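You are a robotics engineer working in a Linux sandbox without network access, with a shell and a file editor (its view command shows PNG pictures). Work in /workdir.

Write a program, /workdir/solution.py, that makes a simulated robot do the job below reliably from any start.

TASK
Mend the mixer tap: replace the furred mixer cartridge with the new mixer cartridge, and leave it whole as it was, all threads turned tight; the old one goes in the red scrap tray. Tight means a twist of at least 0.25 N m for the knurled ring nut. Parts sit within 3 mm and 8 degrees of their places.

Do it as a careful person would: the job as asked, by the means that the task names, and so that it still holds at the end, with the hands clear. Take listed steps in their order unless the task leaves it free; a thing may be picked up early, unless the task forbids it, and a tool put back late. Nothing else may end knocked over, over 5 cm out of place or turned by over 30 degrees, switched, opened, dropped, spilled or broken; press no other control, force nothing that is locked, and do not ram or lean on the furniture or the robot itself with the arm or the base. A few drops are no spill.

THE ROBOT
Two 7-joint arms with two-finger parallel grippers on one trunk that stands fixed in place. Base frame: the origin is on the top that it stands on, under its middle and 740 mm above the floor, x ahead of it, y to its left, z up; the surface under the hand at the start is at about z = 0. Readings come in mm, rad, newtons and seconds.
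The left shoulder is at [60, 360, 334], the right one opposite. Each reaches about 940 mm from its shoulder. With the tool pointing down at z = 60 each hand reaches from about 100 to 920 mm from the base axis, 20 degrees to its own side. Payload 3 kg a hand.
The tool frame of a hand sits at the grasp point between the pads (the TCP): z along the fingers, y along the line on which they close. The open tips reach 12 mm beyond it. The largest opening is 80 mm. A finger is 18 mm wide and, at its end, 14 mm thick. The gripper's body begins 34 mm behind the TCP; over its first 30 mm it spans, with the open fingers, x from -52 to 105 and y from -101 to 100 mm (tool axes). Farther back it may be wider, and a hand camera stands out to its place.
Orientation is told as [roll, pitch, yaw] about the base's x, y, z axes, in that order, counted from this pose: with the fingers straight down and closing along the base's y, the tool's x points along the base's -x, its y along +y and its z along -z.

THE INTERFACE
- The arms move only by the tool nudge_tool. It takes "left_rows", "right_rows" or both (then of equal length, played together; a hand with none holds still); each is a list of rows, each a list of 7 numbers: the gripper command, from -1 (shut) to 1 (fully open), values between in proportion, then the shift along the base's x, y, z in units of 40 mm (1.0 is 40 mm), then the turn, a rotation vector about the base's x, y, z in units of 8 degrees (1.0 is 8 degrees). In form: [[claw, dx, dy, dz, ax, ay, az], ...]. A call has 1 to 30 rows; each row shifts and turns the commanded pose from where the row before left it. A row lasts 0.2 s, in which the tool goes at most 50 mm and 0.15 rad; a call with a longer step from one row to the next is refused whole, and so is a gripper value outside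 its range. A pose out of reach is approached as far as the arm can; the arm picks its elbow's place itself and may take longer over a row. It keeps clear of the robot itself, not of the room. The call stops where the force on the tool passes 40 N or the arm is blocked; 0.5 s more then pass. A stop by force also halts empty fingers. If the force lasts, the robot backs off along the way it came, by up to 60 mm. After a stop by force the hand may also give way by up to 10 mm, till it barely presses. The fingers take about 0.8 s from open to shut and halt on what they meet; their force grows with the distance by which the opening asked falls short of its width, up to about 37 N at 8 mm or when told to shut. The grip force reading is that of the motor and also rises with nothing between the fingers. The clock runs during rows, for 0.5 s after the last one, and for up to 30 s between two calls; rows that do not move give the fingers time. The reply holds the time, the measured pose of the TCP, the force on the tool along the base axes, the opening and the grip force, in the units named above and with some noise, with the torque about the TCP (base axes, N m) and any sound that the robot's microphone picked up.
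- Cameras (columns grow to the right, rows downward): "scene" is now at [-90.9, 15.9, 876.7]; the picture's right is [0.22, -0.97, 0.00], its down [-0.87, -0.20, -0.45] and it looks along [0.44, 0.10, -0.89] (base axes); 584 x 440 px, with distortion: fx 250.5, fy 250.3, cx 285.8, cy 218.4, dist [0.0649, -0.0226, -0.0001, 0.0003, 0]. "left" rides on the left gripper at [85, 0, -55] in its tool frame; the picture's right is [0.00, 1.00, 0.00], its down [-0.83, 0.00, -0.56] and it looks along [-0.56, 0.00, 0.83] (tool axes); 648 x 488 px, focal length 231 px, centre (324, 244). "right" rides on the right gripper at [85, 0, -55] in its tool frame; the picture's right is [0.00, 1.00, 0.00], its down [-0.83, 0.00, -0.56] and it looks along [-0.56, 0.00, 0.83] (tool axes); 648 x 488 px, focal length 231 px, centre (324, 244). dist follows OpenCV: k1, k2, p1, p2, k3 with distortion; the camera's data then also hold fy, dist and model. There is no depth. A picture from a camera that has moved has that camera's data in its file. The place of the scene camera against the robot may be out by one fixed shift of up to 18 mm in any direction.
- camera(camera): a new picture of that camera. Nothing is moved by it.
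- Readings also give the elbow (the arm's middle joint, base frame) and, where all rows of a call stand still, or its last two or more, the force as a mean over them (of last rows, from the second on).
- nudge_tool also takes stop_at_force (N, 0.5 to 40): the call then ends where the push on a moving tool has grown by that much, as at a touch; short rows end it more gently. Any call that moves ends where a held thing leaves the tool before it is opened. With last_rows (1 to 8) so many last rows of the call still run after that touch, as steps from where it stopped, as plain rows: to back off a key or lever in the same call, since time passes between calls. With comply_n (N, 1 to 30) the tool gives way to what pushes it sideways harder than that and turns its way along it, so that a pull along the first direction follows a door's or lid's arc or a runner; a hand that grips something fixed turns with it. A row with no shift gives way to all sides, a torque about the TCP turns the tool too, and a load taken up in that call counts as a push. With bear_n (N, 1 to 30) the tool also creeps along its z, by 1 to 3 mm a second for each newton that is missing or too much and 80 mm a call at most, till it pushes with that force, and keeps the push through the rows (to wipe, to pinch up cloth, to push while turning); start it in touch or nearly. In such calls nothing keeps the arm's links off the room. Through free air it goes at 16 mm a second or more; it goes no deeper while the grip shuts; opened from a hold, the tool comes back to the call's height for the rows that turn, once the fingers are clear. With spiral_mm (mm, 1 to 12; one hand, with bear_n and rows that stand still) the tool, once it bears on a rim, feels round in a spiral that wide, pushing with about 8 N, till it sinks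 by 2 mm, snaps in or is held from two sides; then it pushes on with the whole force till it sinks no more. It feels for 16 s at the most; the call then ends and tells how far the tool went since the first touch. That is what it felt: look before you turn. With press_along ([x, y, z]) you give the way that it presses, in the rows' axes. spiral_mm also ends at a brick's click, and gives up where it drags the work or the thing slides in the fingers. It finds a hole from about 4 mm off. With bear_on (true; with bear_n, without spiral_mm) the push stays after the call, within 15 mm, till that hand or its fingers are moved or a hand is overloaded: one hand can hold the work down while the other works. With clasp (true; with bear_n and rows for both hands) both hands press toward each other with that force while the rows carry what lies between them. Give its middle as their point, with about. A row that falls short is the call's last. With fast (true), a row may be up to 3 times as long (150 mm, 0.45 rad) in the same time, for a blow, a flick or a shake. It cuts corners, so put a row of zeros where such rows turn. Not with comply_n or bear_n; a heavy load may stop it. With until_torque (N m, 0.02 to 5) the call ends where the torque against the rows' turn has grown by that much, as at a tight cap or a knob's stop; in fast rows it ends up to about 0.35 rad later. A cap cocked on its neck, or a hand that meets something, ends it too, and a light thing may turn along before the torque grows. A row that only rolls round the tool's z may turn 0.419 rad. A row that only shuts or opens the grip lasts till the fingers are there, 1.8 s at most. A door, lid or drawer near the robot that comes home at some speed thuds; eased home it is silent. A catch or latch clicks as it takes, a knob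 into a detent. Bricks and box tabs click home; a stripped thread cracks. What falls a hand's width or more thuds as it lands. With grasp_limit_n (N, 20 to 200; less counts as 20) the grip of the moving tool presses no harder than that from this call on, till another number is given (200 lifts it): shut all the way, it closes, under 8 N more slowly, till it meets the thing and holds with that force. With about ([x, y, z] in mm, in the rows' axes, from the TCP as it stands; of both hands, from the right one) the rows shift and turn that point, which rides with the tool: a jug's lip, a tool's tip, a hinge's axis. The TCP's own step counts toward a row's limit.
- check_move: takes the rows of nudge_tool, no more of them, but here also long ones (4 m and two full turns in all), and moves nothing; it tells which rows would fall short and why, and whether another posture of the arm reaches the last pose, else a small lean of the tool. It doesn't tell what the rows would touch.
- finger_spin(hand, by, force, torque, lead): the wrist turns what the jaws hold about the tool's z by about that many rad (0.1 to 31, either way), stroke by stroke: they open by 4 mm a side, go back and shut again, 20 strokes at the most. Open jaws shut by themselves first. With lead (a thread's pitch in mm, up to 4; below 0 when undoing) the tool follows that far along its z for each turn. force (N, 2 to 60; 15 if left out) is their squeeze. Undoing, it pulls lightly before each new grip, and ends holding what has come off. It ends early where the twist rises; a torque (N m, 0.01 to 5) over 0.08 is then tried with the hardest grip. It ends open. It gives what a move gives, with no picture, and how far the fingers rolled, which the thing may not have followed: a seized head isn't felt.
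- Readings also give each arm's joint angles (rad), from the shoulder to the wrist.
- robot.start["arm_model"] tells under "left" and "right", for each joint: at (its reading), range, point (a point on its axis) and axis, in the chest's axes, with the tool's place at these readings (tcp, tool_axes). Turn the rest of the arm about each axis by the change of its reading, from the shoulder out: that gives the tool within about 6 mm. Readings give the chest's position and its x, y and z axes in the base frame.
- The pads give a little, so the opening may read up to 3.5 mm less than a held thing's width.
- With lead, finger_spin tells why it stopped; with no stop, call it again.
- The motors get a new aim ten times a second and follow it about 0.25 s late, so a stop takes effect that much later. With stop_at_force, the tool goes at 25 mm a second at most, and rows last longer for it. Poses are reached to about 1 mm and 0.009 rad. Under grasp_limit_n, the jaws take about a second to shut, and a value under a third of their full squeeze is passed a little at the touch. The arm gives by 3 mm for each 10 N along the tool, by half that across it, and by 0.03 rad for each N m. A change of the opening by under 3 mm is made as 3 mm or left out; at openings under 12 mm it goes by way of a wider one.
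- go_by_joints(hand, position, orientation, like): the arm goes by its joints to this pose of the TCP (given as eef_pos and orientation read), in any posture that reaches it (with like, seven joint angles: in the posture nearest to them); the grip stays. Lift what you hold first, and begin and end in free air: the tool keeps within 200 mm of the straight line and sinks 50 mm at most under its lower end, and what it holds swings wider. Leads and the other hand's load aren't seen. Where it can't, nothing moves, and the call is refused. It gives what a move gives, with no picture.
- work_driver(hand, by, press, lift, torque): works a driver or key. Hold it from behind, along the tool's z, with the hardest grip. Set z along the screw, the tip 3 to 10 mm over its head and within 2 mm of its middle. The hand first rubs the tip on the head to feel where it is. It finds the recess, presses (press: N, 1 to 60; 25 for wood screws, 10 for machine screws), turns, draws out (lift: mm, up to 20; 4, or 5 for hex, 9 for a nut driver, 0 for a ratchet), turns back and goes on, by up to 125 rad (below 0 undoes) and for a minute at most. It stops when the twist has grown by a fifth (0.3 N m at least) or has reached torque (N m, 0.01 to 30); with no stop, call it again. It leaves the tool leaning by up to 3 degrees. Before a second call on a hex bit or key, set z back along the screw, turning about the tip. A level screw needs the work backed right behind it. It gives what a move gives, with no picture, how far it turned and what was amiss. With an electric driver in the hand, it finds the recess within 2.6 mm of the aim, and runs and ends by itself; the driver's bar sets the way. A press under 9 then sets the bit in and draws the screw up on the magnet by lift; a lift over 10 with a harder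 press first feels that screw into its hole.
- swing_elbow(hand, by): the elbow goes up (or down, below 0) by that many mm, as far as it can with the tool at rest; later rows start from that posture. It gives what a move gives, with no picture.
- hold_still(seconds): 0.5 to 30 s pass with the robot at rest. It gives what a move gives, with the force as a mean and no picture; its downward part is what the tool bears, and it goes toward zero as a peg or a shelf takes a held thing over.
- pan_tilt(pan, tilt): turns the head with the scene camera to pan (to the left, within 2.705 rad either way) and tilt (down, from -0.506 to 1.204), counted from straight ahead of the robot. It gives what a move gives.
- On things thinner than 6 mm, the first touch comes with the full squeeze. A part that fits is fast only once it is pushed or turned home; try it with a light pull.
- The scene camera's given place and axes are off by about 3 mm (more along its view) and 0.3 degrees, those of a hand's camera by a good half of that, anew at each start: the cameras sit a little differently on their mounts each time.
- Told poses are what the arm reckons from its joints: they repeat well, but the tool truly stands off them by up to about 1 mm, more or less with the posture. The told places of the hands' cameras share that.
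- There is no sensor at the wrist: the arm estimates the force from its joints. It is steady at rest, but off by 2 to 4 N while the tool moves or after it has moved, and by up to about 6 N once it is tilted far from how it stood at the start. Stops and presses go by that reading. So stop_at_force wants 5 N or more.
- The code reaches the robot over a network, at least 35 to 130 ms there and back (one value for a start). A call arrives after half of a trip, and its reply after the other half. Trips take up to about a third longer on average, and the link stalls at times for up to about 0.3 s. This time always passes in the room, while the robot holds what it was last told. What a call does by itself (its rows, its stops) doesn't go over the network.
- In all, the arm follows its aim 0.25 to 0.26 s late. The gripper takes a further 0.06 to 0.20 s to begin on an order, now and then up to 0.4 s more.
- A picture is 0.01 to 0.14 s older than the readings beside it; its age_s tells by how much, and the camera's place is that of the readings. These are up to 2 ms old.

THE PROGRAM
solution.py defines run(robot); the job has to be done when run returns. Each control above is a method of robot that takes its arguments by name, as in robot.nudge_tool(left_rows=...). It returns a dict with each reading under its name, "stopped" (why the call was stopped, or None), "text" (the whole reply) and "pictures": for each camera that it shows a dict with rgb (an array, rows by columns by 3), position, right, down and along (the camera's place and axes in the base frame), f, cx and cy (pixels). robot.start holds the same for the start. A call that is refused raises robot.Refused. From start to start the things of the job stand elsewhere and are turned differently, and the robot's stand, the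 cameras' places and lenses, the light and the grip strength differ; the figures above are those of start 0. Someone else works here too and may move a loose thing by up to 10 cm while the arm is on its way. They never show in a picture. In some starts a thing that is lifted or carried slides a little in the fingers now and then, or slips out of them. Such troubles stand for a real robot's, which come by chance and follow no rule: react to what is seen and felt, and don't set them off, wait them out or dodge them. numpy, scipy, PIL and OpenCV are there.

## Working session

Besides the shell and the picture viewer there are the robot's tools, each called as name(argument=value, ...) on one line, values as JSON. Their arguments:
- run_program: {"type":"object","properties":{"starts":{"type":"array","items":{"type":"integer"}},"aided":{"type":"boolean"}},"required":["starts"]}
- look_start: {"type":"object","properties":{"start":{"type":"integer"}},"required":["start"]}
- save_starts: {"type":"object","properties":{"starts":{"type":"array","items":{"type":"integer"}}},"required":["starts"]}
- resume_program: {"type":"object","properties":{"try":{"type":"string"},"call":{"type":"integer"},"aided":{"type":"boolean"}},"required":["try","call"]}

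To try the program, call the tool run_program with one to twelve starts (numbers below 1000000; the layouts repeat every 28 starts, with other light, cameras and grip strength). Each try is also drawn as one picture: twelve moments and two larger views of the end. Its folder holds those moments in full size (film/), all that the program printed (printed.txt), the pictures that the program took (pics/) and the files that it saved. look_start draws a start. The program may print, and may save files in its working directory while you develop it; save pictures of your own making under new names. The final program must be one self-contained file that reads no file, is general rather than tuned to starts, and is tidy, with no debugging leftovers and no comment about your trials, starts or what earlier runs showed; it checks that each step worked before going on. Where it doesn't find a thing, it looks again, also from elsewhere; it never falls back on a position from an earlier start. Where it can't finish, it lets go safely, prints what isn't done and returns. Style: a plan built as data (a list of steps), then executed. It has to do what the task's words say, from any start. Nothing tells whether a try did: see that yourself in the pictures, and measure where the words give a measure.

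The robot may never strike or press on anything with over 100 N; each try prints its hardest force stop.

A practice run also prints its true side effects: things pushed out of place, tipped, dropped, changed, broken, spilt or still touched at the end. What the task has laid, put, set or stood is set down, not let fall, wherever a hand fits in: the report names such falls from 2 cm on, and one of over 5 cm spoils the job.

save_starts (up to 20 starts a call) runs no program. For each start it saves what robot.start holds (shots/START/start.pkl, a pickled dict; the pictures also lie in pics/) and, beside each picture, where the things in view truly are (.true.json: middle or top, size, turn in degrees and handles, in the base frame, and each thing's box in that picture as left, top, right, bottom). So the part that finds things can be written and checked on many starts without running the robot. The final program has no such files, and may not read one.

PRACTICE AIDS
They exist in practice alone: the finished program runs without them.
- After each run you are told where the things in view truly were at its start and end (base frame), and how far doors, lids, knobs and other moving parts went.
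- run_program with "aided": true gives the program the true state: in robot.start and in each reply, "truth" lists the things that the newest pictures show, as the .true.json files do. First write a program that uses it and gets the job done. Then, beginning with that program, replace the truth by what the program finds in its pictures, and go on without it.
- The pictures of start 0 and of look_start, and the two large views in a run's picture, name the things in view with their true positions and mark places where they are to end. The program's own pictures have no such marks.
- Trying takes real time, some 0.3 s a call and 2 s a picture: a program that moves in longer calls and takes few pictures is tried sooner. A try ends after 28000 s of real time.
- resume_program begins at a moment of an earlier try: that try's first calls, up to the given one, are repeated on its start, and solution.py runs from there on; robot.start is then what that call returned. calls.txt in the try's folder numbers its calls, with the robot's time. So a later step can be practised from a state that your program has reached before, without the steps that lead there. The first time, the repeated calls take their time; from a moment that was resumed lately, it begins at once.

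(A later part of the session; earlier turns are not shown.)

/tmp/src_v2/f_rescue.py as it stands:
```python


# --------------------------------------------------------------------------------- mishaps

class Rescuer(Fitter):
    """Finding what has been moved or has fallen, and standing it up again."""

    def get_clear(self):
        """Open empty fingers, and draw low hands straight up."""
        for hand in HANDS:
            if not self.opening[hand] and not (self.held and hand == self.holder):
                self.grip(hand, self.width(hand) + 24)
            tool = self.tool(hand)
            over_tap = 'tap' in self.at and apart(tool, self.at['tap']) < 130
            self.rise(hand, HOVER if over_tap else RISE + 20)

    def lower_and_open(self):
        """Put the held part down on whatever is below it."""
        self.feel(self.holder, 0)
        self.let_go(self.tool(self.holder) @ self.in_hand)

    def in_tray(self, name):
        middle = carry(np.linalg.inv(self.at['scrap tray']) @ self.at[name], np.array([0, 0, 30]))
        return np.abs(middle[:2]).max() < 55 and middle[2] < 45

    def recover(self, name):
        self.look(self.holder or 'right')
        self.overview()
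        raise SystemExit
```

```bash
cd /workdir; cat src/e_fitter.py src/f_rescue.py
```

```text
# ------------------------------------------------------------------------------- handling

HOVER = 215.0  # the tool's height over the tap
RISE, LIFT = 110.0, 70.0  # how far the tool goes straight up from the table, empty and laden
LEANS = (0, -15, 15, -30, 30, -45, 45)


def grasps(name, leans=LEANS):
    """The ways to take a part from above, as options for a stance."""
    part = THINGS[name]
    holds = [(part.grip_height, side, 0) for side in part.sides]
    if 'cartridge' in name and any(leans):
        holds += [(part.waist[0], side, -20) for side in range(15, 360, 30)]
    return [(hand, grasp(height + abs(lean) / 10, side * DEG, lean * DEG), bonus - abs(lean))
            for hand in HANDS for height, side, bonus in holds for lean in leans]


def open_width(name):
    return min(80.0, THINGS[name].waist[1] + 24)


def symmetries(name):
    """The turns that leave a part as it is, as spots; best is to put it back as it was."""
    count = {'nut': 6, 'shroud': 6, 'ring': 4}.get(name, 1)
    return [(pose(heading=2 * np.pi * k / count), -25 * (k > 0)) for k in range(count)]


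def at_spots(spots, hand, hold):
    """Options for a stance that bring a part, held so, to one of several spots (pose, bonus)."""
    return [(hand, spot @ hold, bonus) for spot, bonus in spots]


def heights_of(name, place):
    return carry(place, THINGS[name].edges[:, 0])[:, 2]


class Fitter(Bench):
    """Taking parts and putting them down or on."""

    def __init__(self, robot):
        super().__init__(robot)
        self.hand = None  # the hand that works on the tap

    def seat(self, name):
        """Where a part belongs on the tap: those with a square hole follow the stem."""
        place = self.at['tap'] @ pose(z=THINGS[name].seat)
        if name in ON_STEM:
            place[:3, :3] = spin(2, heading_of(self.at[self.mounted[0]]))
        return place

    def tap_stances(self, place, options, opening=80.0, keep=5):
        options = [option for option in options if option[0] == (self.hand or option[0])]
        rise = HOVER - (place @ options[0][1])[2, 3] if options else 0
        return self.stances(place, options, rise, ('tap', *self.mounted), opening, keep)

    def part_stances(self, name, place, options, keep=5):
        """Stances for a part at a place on the table or on the tap."""
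        if place[2, 3] > 70:
            return self.tap_stances(place, options, open_width(name), keep)
        return self.stances(place, options, RISE, (name,), open_width(name), keep)

    def hover(self, name, place, stances):
        """Get over a thing and measure it, again if it has been moved; both are given as functions."""
        for _ in range(4):
            stance = self.approach(stances(), place())
            view = self.look(stance.hand)
            if self.held:
                self.sight_held(view)
            if self.sight(name, [view]) < 20:
                return stance, view
        raise Failure(f'the {name} does not stay in place')

    def line_up(self, hand, name, target, clear):
        """Bring the tool exactly over a target, given as a function, after a last look at a thing."""
        self.move(hand, raised(target(), max(clear, self.tool(hand)[2, 3] - target()[2, 3])))
        if self.feel(hand, target()[2, 3] + clear, 9) > 3:
            raise Failure(f'something is in the way over the {name}')
        view = self.look(hand)
        if self.held:
            self.sight_held(view)
        if self.sight(name, [view], 0) > 6:
            raise Failure(f'the {name} has been moved')
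        self.move(hand, raised(target(), clear), 0.4)

    def rise(self, hand, height):
        self.move(hand, raised(self.tool(hand), max(0, height - self.tool(hand)[2, 3])), 4)

    def shut_on(self, hand, name):
        self.grip(hand, 0)
        if np.abs(self.width(hand) - np.array([THINGS[name].width, THINGS[name].waist[1]])).min() > 2.5:
            raise Failure(f'the fingers have missed the {name}')

    def hold(self, hand, name, place):
        """Note that the fingers have a part; they centre it, and square a cartridge's stem up."""
        self.held, self.holder, self.held_width = name, hand, self.width(hand)
        self.in_hand = np.linalg.inv(self.tool(hand)) @ place
        self.in_hand[1, 3] -= carry(self.in_hand, np.array([0, 0, THINGS[name].waist[0]]))[1]
        if self.held_width < 15:
            self.in_hand = self.in_hand @ pose(heading=wrap(
                np.arctan2(self.in_hand[1, 1], self.in_hand[1, 0]), np.pi / 2))
        self.at.pop(name, None)
        if name in self.mounted:
            self.mounted.remove(name)

    def let_go(self, place):
        name, self.held = self.held, None
        self.at[name] = place
        if place[2, 3] > 70:
            self.mounted.append(name)
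        self.grip(self.holder, open_width(name))

    def pick_up(self, name, options):
        """Come down on a part, grip it and draw it straight up."""
        guide = 'tap' if name in self.mounted else name
        stance, _ = self.hover(guide, lambda: self.at[name],
                               lambda: self.part_stances(name, self.at[name], options))
        hand, low = stance.hand, self.aim[2, 3]
        self.opening[hand] = open_width(name)
        self.line_up(hand, guide, lambda: self.at[name] @ stance.hold,
                     heights_of(name, self.at[name]).max() - low + 20)
        if self.feel(hand, low, 9) > 2.5:
            raise Failure(f'the fingers do not get down beside the {name}')
        self.shut_on(hand, name)
        self.hold(hand, name, self.at[name])
        away = low + (40 if guide == 'tap' else 15)
        if all(self.step(hand, (0, 0, away - self.tool(hand)[2, 3]), 4) for _ in range(2)):
            self.let_go(self.tool(hand) @ self.in_hand)
            raise Failure(f'the {name} does not come away')
        self.rise(hand, HOVER if guide == 'tap' else low + LIFT)

    def carried_to(self, spots):
        """Options for a stance that bring the held part to one of several spots."""
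        return at_spots(spots, self.holder, np.linalg.inv(self.in_hand))

    def set_down(self, place):
        """Lower the held part, with the hand over its place, till it stands; let go and rise."""
        hand, target = self.holder, place @ np.linalg.inv(self.in_hand)
        self.move(hand, raised(target, 30))
        if abs(self.feel(hand, target[2, 3] - 7) - 12) > 11:
            raise Failure(f'the {self.held} does not come to stand where it should')
        self.let_go(place)
        self.rise(hand, target[2, 3] + RISE)

    def free_spots(self, also):
        """Places on the bare table for the held part, best first, each with its stance."""
        name, points = self.held, CELLS[::2, ::2].reshape(-1, 3)
        scrap = placed(self.at['scrap tray'], [column(45, 85)])
        gap = block_gap(self.blocks() + scrap, points[:, None] + (0, 0, 15), np.zeros(1))
        room = np.minimum(self.cells(self.bare, points), gap)
        cost = (np.linalg.norm(points - self.at['tap'][:3, 3], axis=1) / 12 - np.minimum(room, 75)
                + np.maximum(0, 260 - points[:, 0]) / 4)
        balls, tried, found = np.array(THINGS[name].balls), room < 45, []
        for k in np.argsort(cost):
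            while found and found[-1][0] < cost[k] - 25:
                yield found.pop()[1:]
            if tried[k] or cost[k] > 30:
                continue
            tried |= np.linalg.norm(points - points[k], axis=1) < 45
            place = pose(*points[k])
            spots = [(spot, 0) for spot in (pose(heading=n * 30 * DEG) for n in range(12)) if (
                self.cells(self.bare, carry(place @ spot, balls[:, :3])) > balls[:, 3] + 15).all()]
            for stance in self.stances(place, self.carried_to(spots), LIFT, (), open_width(name), 3):
                if also(place @ stance.hold @ self.in_hand):
                    total = cost[k] - stance.merit + 15 * (not self.straight_way(stance))
                    found = sorted(found + [(total, place, stance)], key=lambda item: -item[0])
                    break

    def park(self, also=lambda place: True):
        """Stand the held part on a bare spot of the table."""
        name, hand = self.held, self.holder
        for place, stance in islice(self.free_spots(also), 6):
            if not self.get_to(stance, place):
                continue
            place = place @ pose(heading=heading_of(stance.hold @ self.in_hand))
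            view = self.look(hand)
            self.sight_held(view)
            around = carry(place, np.concatenate([circle(r, 0, 2 * r) for r in range(3, 42, 3)]))
            seen = view.in_sight(around, placed(self.tool(hand), [
                block(ball[:3], (0, 0, 0), ball[3]) for ball in self.load(hand)]))
            if np.mean(seen & (np.abs(view.has('edges', around)) > 0.9)) < 0.03:
                self.set_down(place)
                return self.sight(name, [self.look(hand)], 20)
        raise Failure(f'there is no room on the table for the {name}')

    def fitting_grasps(self, name, goal, spots, leans):
        """The ways to take a part with which it can go to one of several spots at its goal."""
        return [(hand, hold, bonus + stance.merit / 2) for hand, hold, bonus in grasps(name, leans)
                for stance in self.part_stances(name, goal, at_spots(spots, hand, hold), 1)]

    def fetch(self, name, goal, spots):
        """Get a part into a hold in which it can go to its goal, by way of the table if need be."""
        for _ in range(4):
            if self.held and self.part_stances(name, goal, self.carried_to(spots), 1):
                return
            fitting = self.fitting_grasps(name, goal, spots, LEANS[:1])
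            if not fitting or not self.held and 'cartridge' in name and not any(
                    stance.merit > 0 for stance in self.part_stances(name, self.at[name], fitting, 1)):
                fitting += self.fitting_grasps(name, goal, spots, LEANS[1:5])
            if self.held:
                self.park(lambda place: self.part_stances(name, place, fitting, 1))
            direct = self.part_stances(name, self.at[name], fitting, 1)
            self.pick_up(name, fitting if direct else grasps(name))
        raise Failure(f'no arm can bring the {name} where it belongs')

    def press(self, hand, force):
        """Push down till the force is reached, giving way to what pushes sideways."""
        for _ in range(25):
            felt = self.force(hand)
            if felt[2] >= force:
                return
            self.step(hand, (*np.clip(0.1 * felt[:2], -0.8, 0.8), -np.clip((force - felt[2]) / 5, 0.6, 1.5)))

    def height_held(self):
        return (self.tool(self.holder) @ self.in_hand)[2, 3]

    def wriggle(self, hand):
        """Turn a part that rests on a rim to and fro, till it sinks."""
        self.press(hand, 7)
        resting = self.height_held()
        for turn in [2] * 4 + [-4] * 2 + [-2] * 4 + [4] * 2:
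            self.step(hand, (0, 0, 0, 0, 0, turn * DEG))
            if self.height_held() < resting - 0.8:
                return

    def spiral(self, hand):
        """Let a part that rests on a rim feel round for the way in."""
        self.step(hand, np.zeros(3), bear_n=9, spiral_mm=3)

    def put_on(self, name, home):
        """Bring the held part over the tap, lower it on and push it down to a height."""
        part, hand, spots = THINGS[name], self.holder, symmetries(name)
        stance, view = self.hover('tap', lambda: self.seat(name), lambda: self.part_stances(
            name, self.seat(name), self.carried_to(spots)))
        self.in_hand = self.in_hand @ max((spot.T for spot, _ in spots),
                                          key=lambda spot: np.trace(stance.hold @ self.in_hand @ spot))
        if name in ON_STEM:
            self.sight_stem(view)
        self.line_up(hand, 'tap', lambda: self.seat(name) @ np.linalg.inv(self.in_hand),
                     part.mouth - part.seat + 5)
        bottom = self.tool(hand)[2, 3] - self.height_held() + home - 3
        self.feel(hand, bottom)
        for coax in (self.wriggle, self.spiral, self.wriggle):
            if self.height_held() > home + 4:
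                coax(hand)
                self.feel(hand, bottom)
        if self.height_held() < home + 6:
            self.press(hand, part.push)
        if self.height_held() > home + 3:
            raise Failure(f'the {name} does not go on')

    def check_on_tap(self, name, home):
        """Look whether a part sits on the tap at the height that it should."""
        self.rise(self.hand, HOVER - 25)
        view = self.look(self.hand)
        self.sight('tap', [view], 0)
        seen, quality = best_fit([view], THINGS[name].edges, [raised(self.at[name], up) for up in (0, 6, 12)],
                                 (0.4, 0.4, 4, 0, 0, 0.1))
        self.rise(self.hand, HOVER)
        if quality < LEAST_FIT or abs(seen[2, 3] - home) > 3.5:
            raise Failure(f'the {name} does not sit in its place')


# --------------------------------------------------------------------------------- mishaps

MEETING = pose(450, 0, 480)  # where a part goes from one hand to the other
UPSIDE_DOWN = twisted((0, 0, 0, np.pi, 0, 0))


class Rescuer(Fitter):
    """Finding what has been moved or has fallen, and standing it up again."""

    def get_clear(self):
        """Open empty fingers, and draw low hands straight up."""
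        for hand in HANDS:
            if not self.opening[hand] and not (self.held and hand == self.holder):
                self.grip(hand, self.width(hand) + 24)
            tool = self.tool(hand)
            over_tap = 'tap' in self.at and apart(tool, self.at['tap']) < 130
            self.rise(hand, HOVER if over_tap else RISE + 20)

    def lower_and_open(self):
        """Put the held part down on whatever is below it."""
        self.feel(self.holder, 0)
        self.let_go(self.tool(self.holder) @ self.in_hand)

    def in_tray(self, name):
        middle = carry(np.linalg.inv(self.at['scrap tray']) @ self.at[name], np.array([0, 0, 30]))
        return np.abs(middle[:2]).max() < 55 and middle[2] < 45

    def hand_over(self, holds):
        """Pass the held part to the other hand, which takes it from the far end with crossed fingers."""
        name, giver, taker = self.held, self.holder, OTHER[self.holder]
        hold = min(holds, key=lambda hold: abs((self.in_hand @ hold)[1, 1]))
        level, plans = MEETING @ twisted((0, 0, 0, -MIRROR[giver] * np.pi / 2, 0, 0)), []
        for roll in np.arange(12) * 30 * DEG:
            give = level @ pose(heading=roll)
            both = postures(giver, give), postures(taker, give @ self.in_hand @ hold @ pose(z=-150))
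            if all(map(len, both)):
                plans.append([joints[awkwardness(joints).argmin()] for joints in both])
        ours, theirs = min(plans, key=lambda plan: awkwardness(np.array(plan)).sum())
        self.grip(taker, open_width(name))
        if not (self.rest(taker) and self.travel(giver, ours) and self.travel(taker, theirs)):
            raise Failure('the hands cannot meet')
        self.move(taker, self.tool(giver) @ self.in_hand @ hold @ pose(z=-70))
        self.sight_held(self.look(taker))
        place = self.tool(giver) @ self.in_hand
        try:
            self.move(taker, place @ hold @ pose(z=-40), 1)
            self.step(taker, difference(self.tool(taker), place @ hold), 4, stop_at_force=9)
            if not alike(self.tool(taker), place @ hold, 4):
                raise Failure(f'the other hand does not get round the {name}')
            self.shut_on(taker, name)
            self.hold(taker, name, place)
        finally:
            empty = OTHER[self.holder]
            self.grip(empty, open_width(name))
            self.push_on(empty, -150 * self.tool(empty)[:3, 2])
        self.rest(empty)

    def recover(self, name):
        self.look(self.holder or 'right')
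        self.overview()
        raise SystemExit
```

```bash
cd /workdir; cat src/g_job.py; cat dev/z_debug.py; cat dev/t46.py dev/t47.py dev/t48.py
```

```text
# ----------------------------------------------------------------------------------- steps

TRAY_SPOTS = [(pose(x, y, 4, heading), -abs(x)) for heading in np.arange(8) * np.pi / 4
              for x, y in ((0, 0), (22, 22), (22, -22), (-22, 22), (-22, -22))]
PITCH, THREAD_LENGTH = 1.5, 4.8
TURNING_HEIGHT = 122.0  # the fingers have the nut and the palm is clear of the stem
TIGHT = 0.42  # N m
ATTEMPTS = 8


class Job(Rescuer):
    """The steps of the plan. Each starts from what is already done, so it can be tried again."""

    def survey(self):
        if not self.at:
            up = self.rows('left', (0, 0, 200), 25)
            self.call('nudge_tool', left_rows=up, right_rows=up)
        view = self.overview()
        self.map_table(view)
        missing = [name for name in ('tap', 'scrap tray', 'new cartridge', 'leaflet')
                   if not self.spot(name, view)]
        self.scene = view, {name: place for name, place in self.at.items()}
        for view in self.lookouts() if missing else ():
            missing = [name for name in missing if not self.spot(name, view)]
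            if not missing:
                break
        for name in set(missing) - {'leaflet'}:
            raise Failure(f'the {name} is not to be seen')
        self.mounted = list(STACK)
        self.at.update({name: self.at['tap'] @ pose(z=THINGS[name].seat) for name in STACK})

    def measure_tap(self):
        """Choose the hand for the tap, and gauge its camera on the tap's plate."""
        lever = THINGS['lever']
        stance, _ = self.hover('tap', lambda: self.at['tap'], lambda: self.tap_stances(
            self.at['tap'], [(hand, grasp(TURNING_HEIGHT, side * DEG), 0)
                             for hand in HANDS for side in range(0, 360, 20)]))
        hand = stance.hand
        views = self.look_round(hand)
        # The plate is square; only the lever tells where the tap stands on it.
        places = [self.at['tap'] @ pose(10, heading=k * np.pi / 2) @ pose(-10) for k in range(4)]
        fits = [fit_edges(views, lever.edges, raised(place, lever.seat), (2, 2, 2, 0.04, 0.04, 0.1))[2]
                for place in places]
        self.put_at('tap', places[np.argmax(fits)])
        self.move(hand, raised(self.tool(hand), 70))
        views += self.look_round(hand)
        place, correction, quality = fit_edges(
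            views, THINGS['tap'].edges, self.at['tap'], (5, 5, 0, 0, 0, 0.1), (7, 4, 2, 1.5), 'green',
            MOUNT_PLAY)
        if quality < LEAST_FIT or max(fits) < LEAST_FIT:
            raise Failure('the tap could not be measured')
        self.put_at('tap', place)
        self.hand, self.mounts[hand] = hand, self.mounts[hand] @ correction
        self.gauge_head()

    def lay_aside(self, name):
        if name in self.mounted:
            self.unscrew() if name == 'nut' else self.pick_up(name, grasps(name, LEANS[:1]))
        if self.held:
            self.park()

    def scrap(self, name):
        tray = 'scrap tray'
        if self.held or not self.in_tray(name):
            self.fetch(name, self.at[tray], TRAY_SPOTS)
            stance, _ = self.hover(tray, lambda: self.at[tray], lambda: self.part_stances(
                name, self.at[tray], self.carried_to(TRAY_SPOTS)))
            self.set_down(self.at[tray] @ stance.hold @ self.in_hand)
            self.sight(name, [self.look(stance.hand)], 20)
        if not self.in_tray(name):
            raise Failure(f'the {name} is not in the tray')

    def install(self, name):
        home = THINGS[name].seat + THREAD_LENGTH * (name == 'nut')
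        if name == 'new cartridge' and not self.held:
            self.find_lug()
        self.fetch(name, self.seat(name), symmetries(name))
        self.put_on(name, home)
        self.let_go(raised(self.seat(name), home - THINGS[name].seat))
        self.check_on_tap(name, home)

    def strokes(self, direction):
        """Get the open fingers round the nut, at the start of a stroke; tell how long strokes may be."""
        hand, nut, ignore = self.hand, THINGS['nut'], ('tap', *self.mounted)
        options = [(hand, grasp(TURNING_HEIGHT, side * DEG), 0) for side in range(0, 360, 15)]

        def stances():
            found = self.tap_stances(self.at['tap'], options)
            for stance in found:
                ends, passed = self.sweep(hand, stance.line[0], 64 * DEG, ignore)
                stance.merit += (ends[1] - ends[0]) / DEG
                stance.line = np.vstack([passed, stance.line])
            return sorted(found, key=lambda stance: -stance.merit)

        stance, _ = self.hover('tap', lambda: self.at['tap'], stances)
        self.opening[hand] = nut.width + 18
        self.line_up(hand, 'tap', lambda: self.at['tap'] @ stance.hold, 22)
        if self.feel(hand, TURNING_HEIGHT, 9) > 2.5:
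            raise Failure('the fingers do not get down beside the nut')
        ends = self.sweep(hand, self.joints(hand), 64 * DEG, ignore, self.joints(OTHER[hand]))[0]
        if ends[1] - ends[0] < 30 * DEG:
            raise Failure('there is no room to turn the nut')
        for _ in range(4):
            self.move(hand, self.at['tap'] @ pose(heading=ends[direction < 0]) @ stance.hold, 0.5)
            self.shut_on(hand, 'nut')
            yield ends[1] - ends[0]
            self.grip(hand, nut.width + 18)
        self.move(hand, self.at['tap'] @ stance.hold)
        self.rise(hand, HOVER)

    def turn_nut(self, angle, **options):
        return self.step(self.hand, (0, 0, PITCH * angle / (2 * np.pi), 0, 0, angle), **options)

    def unscrew(self):
        hand, total = self.hand, 0.0
        while total < 12 * np.pi:
            for stroke in self.strokes(1):
                if self.turn_nut(stroke):
                    raise Failure('the nut does not turn')
                total += stroke
                height = min(self.at['nut'][2, 3] + PITCH * stroke / (2 * np.pi),
                             THINGS['nut'].seat + THREAD_LENGTH)
                self.at['nut'] = self.at['tap'] @ pose(z=height)
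                if height > THINGS['nut'].seat + THREAD_LENGTH - 1:
                    in_hand = np.linalg.inv(self.tool(hand)) @ self.at['nut']
                    if self.feel(hand, self.tool(hand)[2, 3] + 10, 8) < 3:
                        self.hold(hand, 'nut', self.tool(hand) @ in_hand)
                        self.step(hand, (0, 0, 35), 4)
                        return self.rise(hand, HOVER)
        raise Failure('the nut does not come off')

    def tighten(self):
        if 'nut' not in self.mounted:
            self.install('nut')
        hand, total = self.hand, 0.0
        while total < 10 * np.pi:
            for stroke in self.strokes(-1):
                self.call('hold_still', seconds=0.5)
                slack, start = self.twist(hand), self.tool(hand)
                if self.turn_nut(16 * DEG - stroke, until_torque=0.3):
                    for _ in range(13):
                        if self.twist(hand) - slack > TIGHT:
                            break
                        self.turn_nut(-1.2 * DEG)
                    loaded = self.twist(hand)
                    self.grip(hand, THINGS['nut'].width + 18)
                    if loaded - self.twist(hand) > TIGHT - 0.08:
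                        self.at['nut'] = self.seat('nut')
                        self.put_at('new cartridge', self.seat('new cartridge') @ pose(heading=-4 * DEG))
                        return self.check_on_tap('nut', THINGS['nut'].seat)
                total -= difference(start, self.tool(hand))[5]
        raise Failure('the nut does not get tight')

    def withdraw(self):
        for hand in HANDS:
            self.rest(hand)

    def attempt(self, words, action, *arguments):
        """Do a step, putting right what goes wrong and trying again; tell whether it is done."""
        self.missed = []
        for count in range(ATTEMPTS):
            try:
                if count:
                    self.get_clear()
                    if self.held and (self.astray or count % 2 == 0):
                        self.lug_seen &= self.held != 'new cartridge'
                        self.park()
                    for name in list(self.astray):
                        self.recover(name)
                action(self, *arguments)
                return True
            except (Failure, self.robot.Refused) as trouble:
                print(f'Trying to {words}: {trouble}.')
                self.missed += [self.aim] * (self.aim is not None and not self.astray)
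        return False

    def give_up(self):
        """Put down what is held, and take the hands away."""
        for action in (self.get_clear, self.park, self.lower_and_open, self.get_clear, self.withdraw):
            try:
                if self.held or action in (self.get_clear, self.withdraw):
                    action()
            except (Failure, self.robot.Refused) as trouble:
                print(f'While letting go: {trouble}.')


PLAN = [
    ('find the things on the table', Job.survey),
    ('measure the tap', Job.measure_tap),
    ('take the lever off', Job.lay_aside, 'lever'),
    ('take the stop ring off', Job.lay_aside, 'ring'),
    ('take the shroud off', Job.lay_aside, 'shroud'),
    ('unscrew the ring nut', Job.lay_aside, 'nut'),
    ('put the furred cartridge in the scrap tray', Job.scrap, 'old cartridge'),
    ('find the lug of the new cartridge', Job.find_lug),
    ('put the new cartridge in', Job.install, 'new cartridge'),
    ('put the ring nut on', Job.install, 'nut'),
    ('tighten the ring nut', Job.tighten),
    ('put the shroud on', Job.install, 'shroud'),
    ('put the stop ring on', Job.install, 'ring'),
    ('put the lever on', Job.install, 'lever'),
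    ('take the hands away', Job.withdraw),
]


def run(robot):
    job, steps = Job(robot), list(PLAN)
    try:
        while steps and job.attempt(*steps[0]):
            del steps[0]
    finally:
        if steps:
            job.give_up()
            print('Not done:', '; '.join(step[0] for step in steps))
    if not steps:
        print('The tap is mended.')


# ======================================================================== development logging
import time as _time, pickle as _pickle, traceback as _tb, sys as _sys
np.set_printoptions(precision=2, suppress=True, linewidth=220)
_log = open('log.txt', 'w')
_S = {'truth': {}, 'n': 0, 'job': None}
_NAMES = {'mixer tap': ('tap', 27.5), 'tap lever': ('lever', 28), 'chrome shroud': ('shroud', 0), 'stop ring': ('ring', 0), 'knurled ring nut': ('nut', 0),
          'new mixer cartridge': ('new cartridge', 1.5), 'furred mixer cartridge': ('old cartridge', 1.5), 'red scrap tray': ('scrap tray', 0), 'leaflet': ('leaflet', 0), 'grey spares tray': ('grey tray', 0)}
def _L(*a): print(*a, file=_log, flush=True)
def _P(p): return f'[{p[0,3]:.1f} {p[1,3]:.1f} {p[2,3]:.1f} h{heading_of(p)/DEG:.1f} t{tilt_of(p)/DEG:.1f}]'
def _vs(name, p):
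    t = _S['truth'].get(name)
    if t is None: return ''
    per = THINGS[name].period
    return f'ERR {name}: {p[0,3]-t[0]:.1f} {p[1,3]-t[1]:.1f} {p[2,3]-t[2]:.1f} {wrap(heading_of(p)-t[3], per)/DEG if per else 0:.1f} tilt {t[4]}'
class _Robot:
    def __init__(s, r): s.r = r; s.start = r.start; s.Refused = r.Refused
    def __getattr__(s, name):
        def f(**k):
            _S['n'] += 1
            try: r = getattr(s.r, name)(**k)
            except s.r.Refused as e:
                _L(f'#{_S["n"]} {name} REFUSED {e}'); raise
            if name == 'camera':
                _S['truth'] = {}
                for t in r.get('truth', []):
                    if t['name'] in _NAMES:
                        n, off = _NAMES[t['name']]; a = (t['yaw'] - 90) * DEG; c = t.get('centre') or t['top']
                        z = t['foot_top_z'][0] if 'foot_top_z' in t else 0
                        if n == 'lever' and t.get('tilt', 0) < 6: z = c[2] - 18 + 0.5 * t.get('tilt', 0)
                        _S['truth'][n] = (c[0] - off * np.cos(a), c[1] - off * np.sin(a), z, a, t.get('tilt', 0))
                _L(f'#{_S["n"]} PIC {k["camera"]}', ' '.join(f'{n[:5]}({t[0]:.0f},{t[1]:.0f},{t[2]:.0f},h{t[3]/DEG:.0f},t{t[4]})' for n, t in _S['truth'].items()))
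                j = _S['job']
                _S.setdefault('pics', []).append(dict(n=_S['n'], cam=k['camera'], truth=r.get('truth'), at=dict(j.at), held=j.held, in_hand=None if j.in_hand is None else j.in_hand.copy(), mounted=list(j.mounted),
                    mount=j.mounts[k['camera']], q={h: j.joints(h) for h in HANDS}, tool=j.tool(k['camera']) if k['camera'] != 'scene' else None))
                _pickle.dump(_S['pics'], open('pics.pkl', 'wb'))
                return r
            if name == 'check_move':
                if 'short' in r['text']: _L(f'#{_S["n"]} check', r['text'][:150])
                return r
            h = k.get('hand') or ('left' if 'left_rows' in k else 'right' if 'right_rows' in k else _S['job'].hand or 'right')
            what = ''
            if h + '_rows' in k:
                R = np.array(k[h + '_rows']); what = f'g{(R[-1,0]+1)*40:.0f} d{R[:,1:4].sum(0)*40} r{R[:,4:].sum(0)*8} n{len(R)} ' + ' '.join(f'{a}={b}' for a, b in k.items() if 'rows' not in a)
            heard = [l for l in r['text'].split('\n') if l.startswith('heard')]
            _L(f'#{_S["n"]} {name[:5]} {h[0]} {what} -> t{r["t"]} p{np.array(r[h+"_eef_pos"])} o{np.array(r[h+"_orientation"])/DEG} F{np.array(r[h+"_contact_force"])} M{r[h+"_moment"][2]} w{r[h+"_grip_width"]}',
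               f'q{np.array(r[h+"_joint angles"])}' if name == 'go_by_joints' else '', *heard, ('STOP ' + r['stopped'][:260]) if r['stopped'] else '')
            return r
        return f
def _wrap(cls, name, after=None, before=True):
    old = getattr(cls, name)
    def new(self, *a, **k):
        if before: _L(f'>> {name}', *[x for x in a if isinstance(x, str)])
        t = _time.process_time(); r = old(self, *a, **k)
        if after: _L('   ', name, after(self, r, *a), f'{_time.process_time()-t:.1f}s')
        return r
    setattr(cls, name, new)
_fit, _search = fit_edges, search
def fit_edges(views, edges, place, *a, **k):
    r = _fit(views, edges, place, *a, **k); _L(f'      fit {_P(place)} -> {_P(r[0])} q{r[2]:.2f}', difference(np.eye(4), r[1]) * (1, 1, 1, 57, 57, 57) if not np.allclose(r[1], np.eye(4)) else ''); return r
def search(*a, **k):
    r = _search(*a, **k); _L(f'      search {_P(r[0])} s{r[1]:.2f}'); return r
_wrap(Bench, 'sight', lambda s, r, n, *a: f'{_P(s.at[n])} moved {r:.1f} {_vs(n, s.at[n])}', False)
_wrap(Bench, 'sight_held', lambda s, r, *a: f'in hand {s.in_hand[:3,3]} {_vs(s.held, s.tool(s.holder) @ s.in_hand)}', False)
_wrap(Bench, 'sight_stem', lambda s, r, *a: 'STEM ' + _vs(s.mounted[0], s.at[s.mounted[0]]), False)
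_wrap(Rig, 'get_to', lambda s, ok, r, *a: f'{ok} {r.hand} side {heading_of(r.hold @ FINGERS_DOWN)/DEG:.0f} lean {tilt_of(r.hold)/DEG:.0f} merit {r.merit:.0f} at {_P(a[0])}', False)
for _n in ('set_down', 'park', 'put_on', 'pick_up', 'check_on_tap'): _wrap(Fitter, _n)
def _step(words, action):
    def f(job, *a):
        _S['job'] = job; _L('=====', words)
        try: return action(job, *a)
        except Exception as e:
            _L('FAILED', repr(e), [f'{x.name}:{x.lineno}' for x in _tb.extract_tb(e.__traceback__) if x.name not in ('f', 'new')])
            _S['fails'] = _S.get('fails', 0) + 1
            _pickle.dump({k: ({a: b for a, b in v.items() if a not in ('pictures', 'arm_model')} if k == 'reading' else v) for k, v in job.__dict__.items() if k not in ('robot', 'scene')}, open(f'state{_S["fails"]}.pkl', 'wb')); raise
    return f
PLAN[:] = [(w, _step(w, a), *r) for w, a, *r in PLAN]
_run = run
def run(robot): _run(_Robot(robot))
import sys,time; sys.path.insert(0,'dev')
from pv import *
G=lib(); DEG=G.DEG
def rests(name):
    for roll,pitch in ((0,0),*G.THINGS[name].lies):
        place=G.pose(pitch=pitch*DEG)@G.twisted((0,0,0,roll*DEG,0,0))@G.pose(z=-G.THINGS[name].top/2)
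        yield G.raised(place,-G.heights_of(name,place).min())
def match(name,views,near):
    T=G.THINGS[name]; out=[]
    for r,rest in enumerate(rests(name)):
        turns=np.arange(24)*15*DEG if r and G.tilt_of(rest)>.5 or name=='lever' else np.arange(6)*15*DEG if T.period else [0]
        found=[G.search(views,T,G.pose(*near,z,a)@rest,30,0,True) for z in (2,14) for a in turns]
        for pl,s in sorted(found,key=lambda f:-f[1])[:2]:
            p,_,q=G.fit_edges(views,T.edges,pl,(4,4,4,.08,.08,.15),(6,4,2,1.5)); out.append((q,s,r,p))
    return sorted(out,key=lambda o:-o[0])
if __name__=='__main__':
  P={p['n']:p for p in records('runs/032_start20')}
  for name,ns in (('lever',(68,71,74)),('ring',(120,123,126)),('shroud',(173,176,179))):
    views=[G.View(load(P[n]['file']),P[n]['mount']) for n in ns]; t=time.time()
    out=match(name,views,P[ns[1]]['at'][name][:2,3]+(8,-9))
    print(name,f'{time.time()-t:.0f}s',' | '.join(f'q{q:.2f} s{s:.2f} r{r} {p[:3,3].round()}' for q,s,r,p in out))
import sys,time; sys.path.insert(0,'dev')
from pv import *
G=lib(); DEG=G.DEG
def scene(p): return G.View(load(p['file']),p['mount'],(),G.WHITE_SHELL)
ims=[]
for k,i in ((8,3),(14,3),(25,4)):
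    run=f'runs/033_start{k}'; R=records(run); P={p['n']:p for p in R}; D=pickle.load(open(run+'/drops.pkl','rb'))
    a=scene(R[0]); b=scene(P[D[i]['scene']]); d=np.abs(cv2.GaussianBlur(b.light-a.light,(0,0),1.2)).max(-1)
    ims+=[load(P[D[i]['scene']]['file'])['rgb'][40:400,100:484],np.clip(d*500,0,255).astype(np.uint8)[40:400,100:484]]
    print(np.median(d),np.percentile(d,95))
save([cv2.resize(i,None,fx=1.2,fy=1.2) for i in ims[::2]+ims[1::2]],3)
import sys,time; sys.path.insert(0,'dev')
from t46 import *
from multiprocessing import Pool
def one(a):
    k,i=a; run=f'runs/033_start{k}'; P={p['n']:p for p in records(run)}; d=pickle.load(open(run+'/drops.pkl','rb'))[i]
    if len(d['close'])<2 or d['truth']['centre'][2]<0: return ''
    views=[G.View(load(P[n]['file']),P[n]['mount']) for n in d['close']]; t=time.time(); name=d['name']; c=np.array(d['truth']['centre'])
    mid=np.array([28.,0,18]) if name=='lever' else np.array([0,0,G.THINGS[name].top/2])
    out=match(name,views,c[:2]+(8,-9)); q,s,r,p=max(out,key=lambda o:o[0]+o[1]); o2=[o for o in out if o[2]!=r]; o2=max(o2,key=lambda o:o[0]+o[1])
    return f'{k} {name[:6]:6} t{d["truth"]["tilt"]:<4} {time.time()-t:.0f}s r{r} q{q:.2f} s{s:.2f} err {(G.carry(p,mid)-c).round()} tilt {np.degrees(np.arccos(p[2,2])):.0f} | r{o2[2]} q{o2[0]:.2f} s{o2[1]:.2f}'
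if __name__=='__main__':
    J=[(k,i) for k in (8,10,14,22,25,11) for i in range(len(pickle.load(open(f'runs/033_start{k}/drops.pkl','rb'))))]
    for l in Pool(2).imap(one,J):
        if l: print(l,flush=True)
```

```bash
cd /workdir; cat dev/x_drops.py dev/x_under.py dev/pv.py dev/util.py dev/ed.py dev/tl.sh dev/x.sh dev/lg.sh; cat dev/st.py dev/mock.py; ls runs | tail -40
```

```text
def run(robot):
    R=_Robot(robot); job=Job(R); _S['job']=job; job.survey(); job.measure_tap()
    rng=np.random.default_rng(int(abs(job.at['tap'][0,3]*100))); out=[]
    def centre(name):
        for p in _S['pics'][::-1][:2]:
            for t in p['truth']:
                if t['name'] in _NAMES and _NAMES[t['name']][0]==name: return t
    for name in ('lever','ring','shroud','nut','old cartridge','new cartridge'):
        try:
            job.missed=[]
            job.unscrew() if name=='nut' else job.pick_up(name,grasps(name,LEANS[:1] if name!='new cartridge' else LEANS))
            hand=job.holder
            for k in range(30):
                P=pose(*(job.at['tap'][:2,3]+rng.uniform((-20,-330),(260,150))),rng.uniform(120,230))
                if apart(P,job.at['tap'])<70: continue
                lean=rng.choice([0,20,-30,-45,-60,-75])*DEG
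                st=job.stances(P,[(hand,grasp(0,s*DEG,lean),0) for s in range(0,360,30)],10)
                if st and st[0].merit>5 and job.get_to(st[0],P): break
            job.astray[name]=job.tool(hand)@job.in_hand; job.held=None; job.grip(hand,80); job.call('hold_still',seconds=2)
        except Failure as e:
            print(name,e)
            if name not in job.astray: break
            job.get_clear()
        lost=job.astray.pop(name); rec=dict(name=name,lost=lost,close=[]); out.append(rec)
        try:
            job.view_from(pose(*lost[:2,3],110),lambda eye:50-abs(np.hypot(*eye[:2])-100)); rec['above']=_S['n']
        except Failure: pass
        job.overview(); rec['scene']=_S['n']; t=centre(name); rec['truth']=t; print(name,lost[:3,3].round(),t and (t['centre'],t.get('tilt')))
        if t:
            P=pose(*(np.array(t['centre'][:2])+rng.normal(0,8,2))); eyes=[]
            try:
                for k in range(3):
                    v=job.view_from(P,lambda eye:1+min([np.linalg.norm(eye-e) for e in eyes]+[200])/3); eyes.append(v.frame[:3,3]-P[:3,3]); rec['close'].append(_S['n'])
            except Failure: pass
            job.at[name]=pose(*t['centre'][:2])
        _pickle.dump(out,open('drops.pkl','wb'))
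    for v in job.lookouts(): pass
def run(robot):
    R=_Robot(robot); job=Job(R); _S['job']=job; job.survey(); job.measure_tap()
    for name in ('lever','ring','shroud','nut'):
        job.unscrew() if name=='nut' else job.pick_up(name,grasps(name,LEANS[:1]))
        top=THINGS[name].top; h={'lever':25,'ring':13,'shroud':29,'nut':18}[name]
        flip=pose(z=top)@UPSIDE_DOWN
        job.hand_over([flip@grasp(h,s*DEG) for s in ((90,270) if name=='lever' else range(0,360,10))])
        real=job.in_hand.copy(); job.in_hand=job.in_hand@flip
        sh,si=job.sight_held,job.sight; job.sight_held=job.sight=lambda *a:0
        job.park(); job.sight_held,job.sight=sh,si
        job.at[name]=job.at[name]@np.linalg.inv(flip)
        P=pose(*job.at[name][:2,3]); eyes=[]
        for k in range(3):
            v=job.view_from(P,lambda eye:1+min([np.linalg.norm(eye-e) for e in eyes]+[200])/3); eyes.append(v.frame[:3,3]-P[:3,3])
    job.overview()
"""usage: pv.py run_dir name call_numbers... : crops round a thing with the believed outline."""
import sys; sys.path.insert(0,'/workdir/dev')
from util import *
def records(run):
    P=pickle.load(open(f'{run}/pics.pkl','rb'))
    fs=[f for f in sorted(glob.glob(f'{run}/pics/*.png'),key=lambda f:int(os.path.basename(f).split('_')[0])) if not os.path.basename(f).startswith('000')]
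    for p,f in zip(P,fs): p['file']=f
    return P
if __name__=='__main__':
    G=lib(); run=sys.argv[1]; name=sys.argv[2]; P=records(run); ims=[]
    half=int(os.environ.get('H',60)); S=int(os.environ.get('S',4)); out=int(os.environ.get('O',1))
    for a in sys.argv[3:]:
        p=P[int(a)] if int(a)<0 else [p for p in P if p['n']>=int(a)][0]
        d=load(p['file']); v=G.View(d,p['mount']); T=G.THINGS[name]
        pl=p['tool']@p['in_hand'] if p['held']==name else p['at'][name]
        c=np.clip(v.project(G.carry(pl,np.array([[0,0,getattr(T,'top',20)/2]])))[0].astype(int),half,v.size-half)
        o=c-half; im=cv2.resize(d['rgb'][o[1]:o[1]+2*half,o[0]:o[0]+2*half],None,fx=S,fy=S,interpolation=cv2.INTER_CUBIC)
        if out and T.edges is not None: dots(im,v.outline(T.edges,pl)[1],(255,0,0),S,o,1)
        im=np.ascontiguousarray(im[::-1,::-1]); cv2.putText(im,str(p['n']),(4,16),0,.6,(255,255,0),2); ims.append(im)
    save(ims,int(os.environ.get('C',4)))
import sys,json,glob,pickle,os
import numpy as np, cv2
from PIL import Image
def load(f):
    f=f.replace('.png','').replace('.json','')
    d=json.load(open(f+'.json')); d={k:(np.array(v) if isinstance(v,list) else v) for k,v in d.items()}
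    d['rgb']=np.array(Image.open(f+'.png').convert('RGB')); return d
def lib(*parts):
    import types
    m=types.ModuleType('G'); sys.modules['G']=m
    src=''.join(open(f).read() for f in sorted(glob.glob('/workdir/src/*.py')) if not parts or os.path.basename(f)[0] in parts)
    open('/tmp/G.py','w').write(src); exec(compile(src,'/tmp/G.py','exec'),m.__dict__); return m
def save(ims,cols=3,out='/workdir/m0.png'):
    h=max(i.shape[0] for i in ims); w=max(i.shape[1] for i in ims); rows=(len(ims)+cols-1)//cols
    W=np.zeros((h*rows,w*cols,3),np.uint8)
    for k,i in enumerate(ims):
        if i.ndim==2: i=np.dstack([i]*3)
        W[(k//cols)*h:(k//cols)*h+i.shape[0],(k%cols)*w:(k%cols)*w+i.shape[1]]=i
    Image.fromarray(W).save(out)
def dots(im,px,col,s=1,o=(0,0),r=1):
    for p in np.reshape(px,(-1,2)):
        if np.isfinite(p).all() and abs(p).max()<5000: cv2.circle(im,tuple(int(round(x*16)) for x in ((p-o+.5)*s-.5)),int(r*16),col,-1,cv2.LINE_AA,4)
import glob
def sub(f,a,b):
    f=glob.glob(f'/workdir/src/{f}*.py')[0] if '/' not in f else f
    s=open(f).read(); assert s.count(a)==1,(f,a,s.count(a)); open(f,'w').write(s.replace(a,b))
def between(f,a,b,new):
    f=glob.glob(f'/workdir/src/{f}*.py')[0] if '/' not in f else f
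    s=open(f).read(); assert s.count(a)==1,(f,a,s.count(a)); i=s.index(a); j=s.index(b,i+1) if b else len(s); open(f,'w').write(s[:i]+new+s[j:])
#!/bin/sh
# usage: tl.sh run nlines [width]: lines before each failure
grep -v "PIC\|      fit\|      search" runs/$1/log.txt | sed 's/r\[[ 0.-]*\]//; s/stopped in row \([0-9]*\) ([a-z]* hand): the force on the tool changed.*/row\1/; s/nudge //; s/stop_at_force/saf/' | grep -B${2:-8} ${4:+-m$4} "^FAILED" | tr -s ' ' | cut -c1-${3:-170}
#!/bin/sh
# usage: x.sh script.py : library + logging + a dev run()
cd /workdir; cat src/*.py dev/z_debug.py $1 > solution.py; python3 -m py_compile solution.py
#!/bin/sh
# usage: lg.sh file from-pattern nlines
grep -v "PIC\|      fit\|      search" $1 | sed 's/r\[[ 0.-]*\]//; s/stopped in row \([0-9]*\) ([a-z]* hand): the force on the tool changed.*/row\1/' | sed -n "/$2/,\$p" | head -${3:-60} | tr -s ' ' | cut -c1-${4:-200}
import sys; sys.path.insert(0,'/workdir/dev')
from util import *
from mock import Mock
import time
G=lib(); DEG=G.DEG
np.set_printoptions(precision=2,suppress=True,linewidth=200)
def restore(f):
    S=pickle.load(open(f,'rb')); m=Mock(G,0); m.check_move=lambda **k:{'text':''}
    for h in G.HANDS: m.q[h]=np.array(S['reading'][h+'_joint angles']); m.w[h]=S['reading'][h+'_grip_width']
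    job=G.Job(m); job.__dict__.update(S); job.held_width=0 if job.held else None
    return job
def why(job,hand,q,ignore=(),opening=None):
    load=job.load(hand,opening); C,R=G.arm_balls(hand,q,load); out=[]
    o=G.OTHER[hand]
    for n,B in [('trunk',G.TRUNK),('foot',[G.ARM_FOOT[o]]),('post',[G.ARM_POST[o]])]+[(n,G.placed(p,G.THINGS[n].blocks)) for n,p in job.at.items() if n not in ignore]:
        g=[G.block_gap(B,C[:,k:k+1],R[k:k+1]).min() for k in range(len(R))]; out.append((min(g),n,np.argmin(g)))
    g=[G.block_gap([G.ARM_FOOT[hand]],C[:,k:k+1],R[k:k+1]).min() for k in range(G.INNER_BALLS,len(R))]; out.append((min(g),'ownfoot',np.argmin(g)+G.INNER_BALLS))
    out.append((G.ball_gap(C[:,G.INNER_BALLS:],R[G.INNER_BALLS:],C[:,:G.SHOULDER_BALLS],R[:G.SHOULDER_BALLS]).min(),'ownshoulder',0))
    out.append((G.ball_gap(C,R,*G.arm_balls(o,job.joints(o))).min()-G.ARM_BERTH,'arm',0))
    return ' '.join(f'{n}{g:.0f}/{k}' for g,n,k in sorted(out)[:4])
import pickle, numpy as np
class Mock:
    class Refused(Exception): pass
    def __init__(s,G,start):
        s.G=G; s.start=pickle.load(open(f'/workdir/shots/{start}/start.pkl','rb'))
        s.q={h:np.array(s.start[h+'_joint angles']) for h in G.HANDS}; s.w={h:80. for h in G.HANDS}; s.n=0; s.log=[]
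    def read(s):
        G=s.G; r={'t':s.n,'stopped':None,'text':''}; s.n+=1
        for h in G.HANDS:
            T=G.tool_pose(h,s.q[h])
            r[h+'_eef_pos']=T[:3,3]; r[h+'_orientation']=G.Rotation.from_matrix(T[:3,:3]@G.ZERO_ORIENTATION).as_euler('xyz')
            r[h+'_joint angles']=s.q[h].copy(); r[h+'_grip_width']=s.w[h]; r[h+'_contact_force']=np.zeros(3); r[h+'_moment']=np.zeros(3)
        return r
    def nudge_tool(s,**k):
        for h in s.G.HANDS:
            R=k.get(h+'_rows')
            if R is None: continue
            R=np.array(R); d=R[:,1:].sum(0)*([40]*3+[8*np.pi/180]*3)
            s.q[h]=s.G.follow(h,s.q[h],d)[-1]; s.w[h]=(R[-1,0]+1)*40
        return s.read()
    def go_by_joints(s,hand,position,orientation,like):
        s.log.append((hand,s.q[hand].copy(),np.array(like))); s.q[hand]=np.array(like); return s.read()
    def pan_tilt(s,**k): return s.read()
    def camera(s,**k): return {}
023_start20
023_start9
024_start0
024_start1
024_start11
024_start17
024_start2
024_start20
024_start3
024_start4
025_start10
025_start13
025_start14
025_start15
025_start21
025_start22
025_start23
025_start24
025_start25
025_start27
025_start7
025_start8
026_start7
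027_start7
028_start7
029_start7
030_start0
030_start1
030_start15
030_start23
030_start4
030_start7
031_start7
032_start20
033_start10
033_start11
033_start14
033_start22
033_start25
033_start8
```

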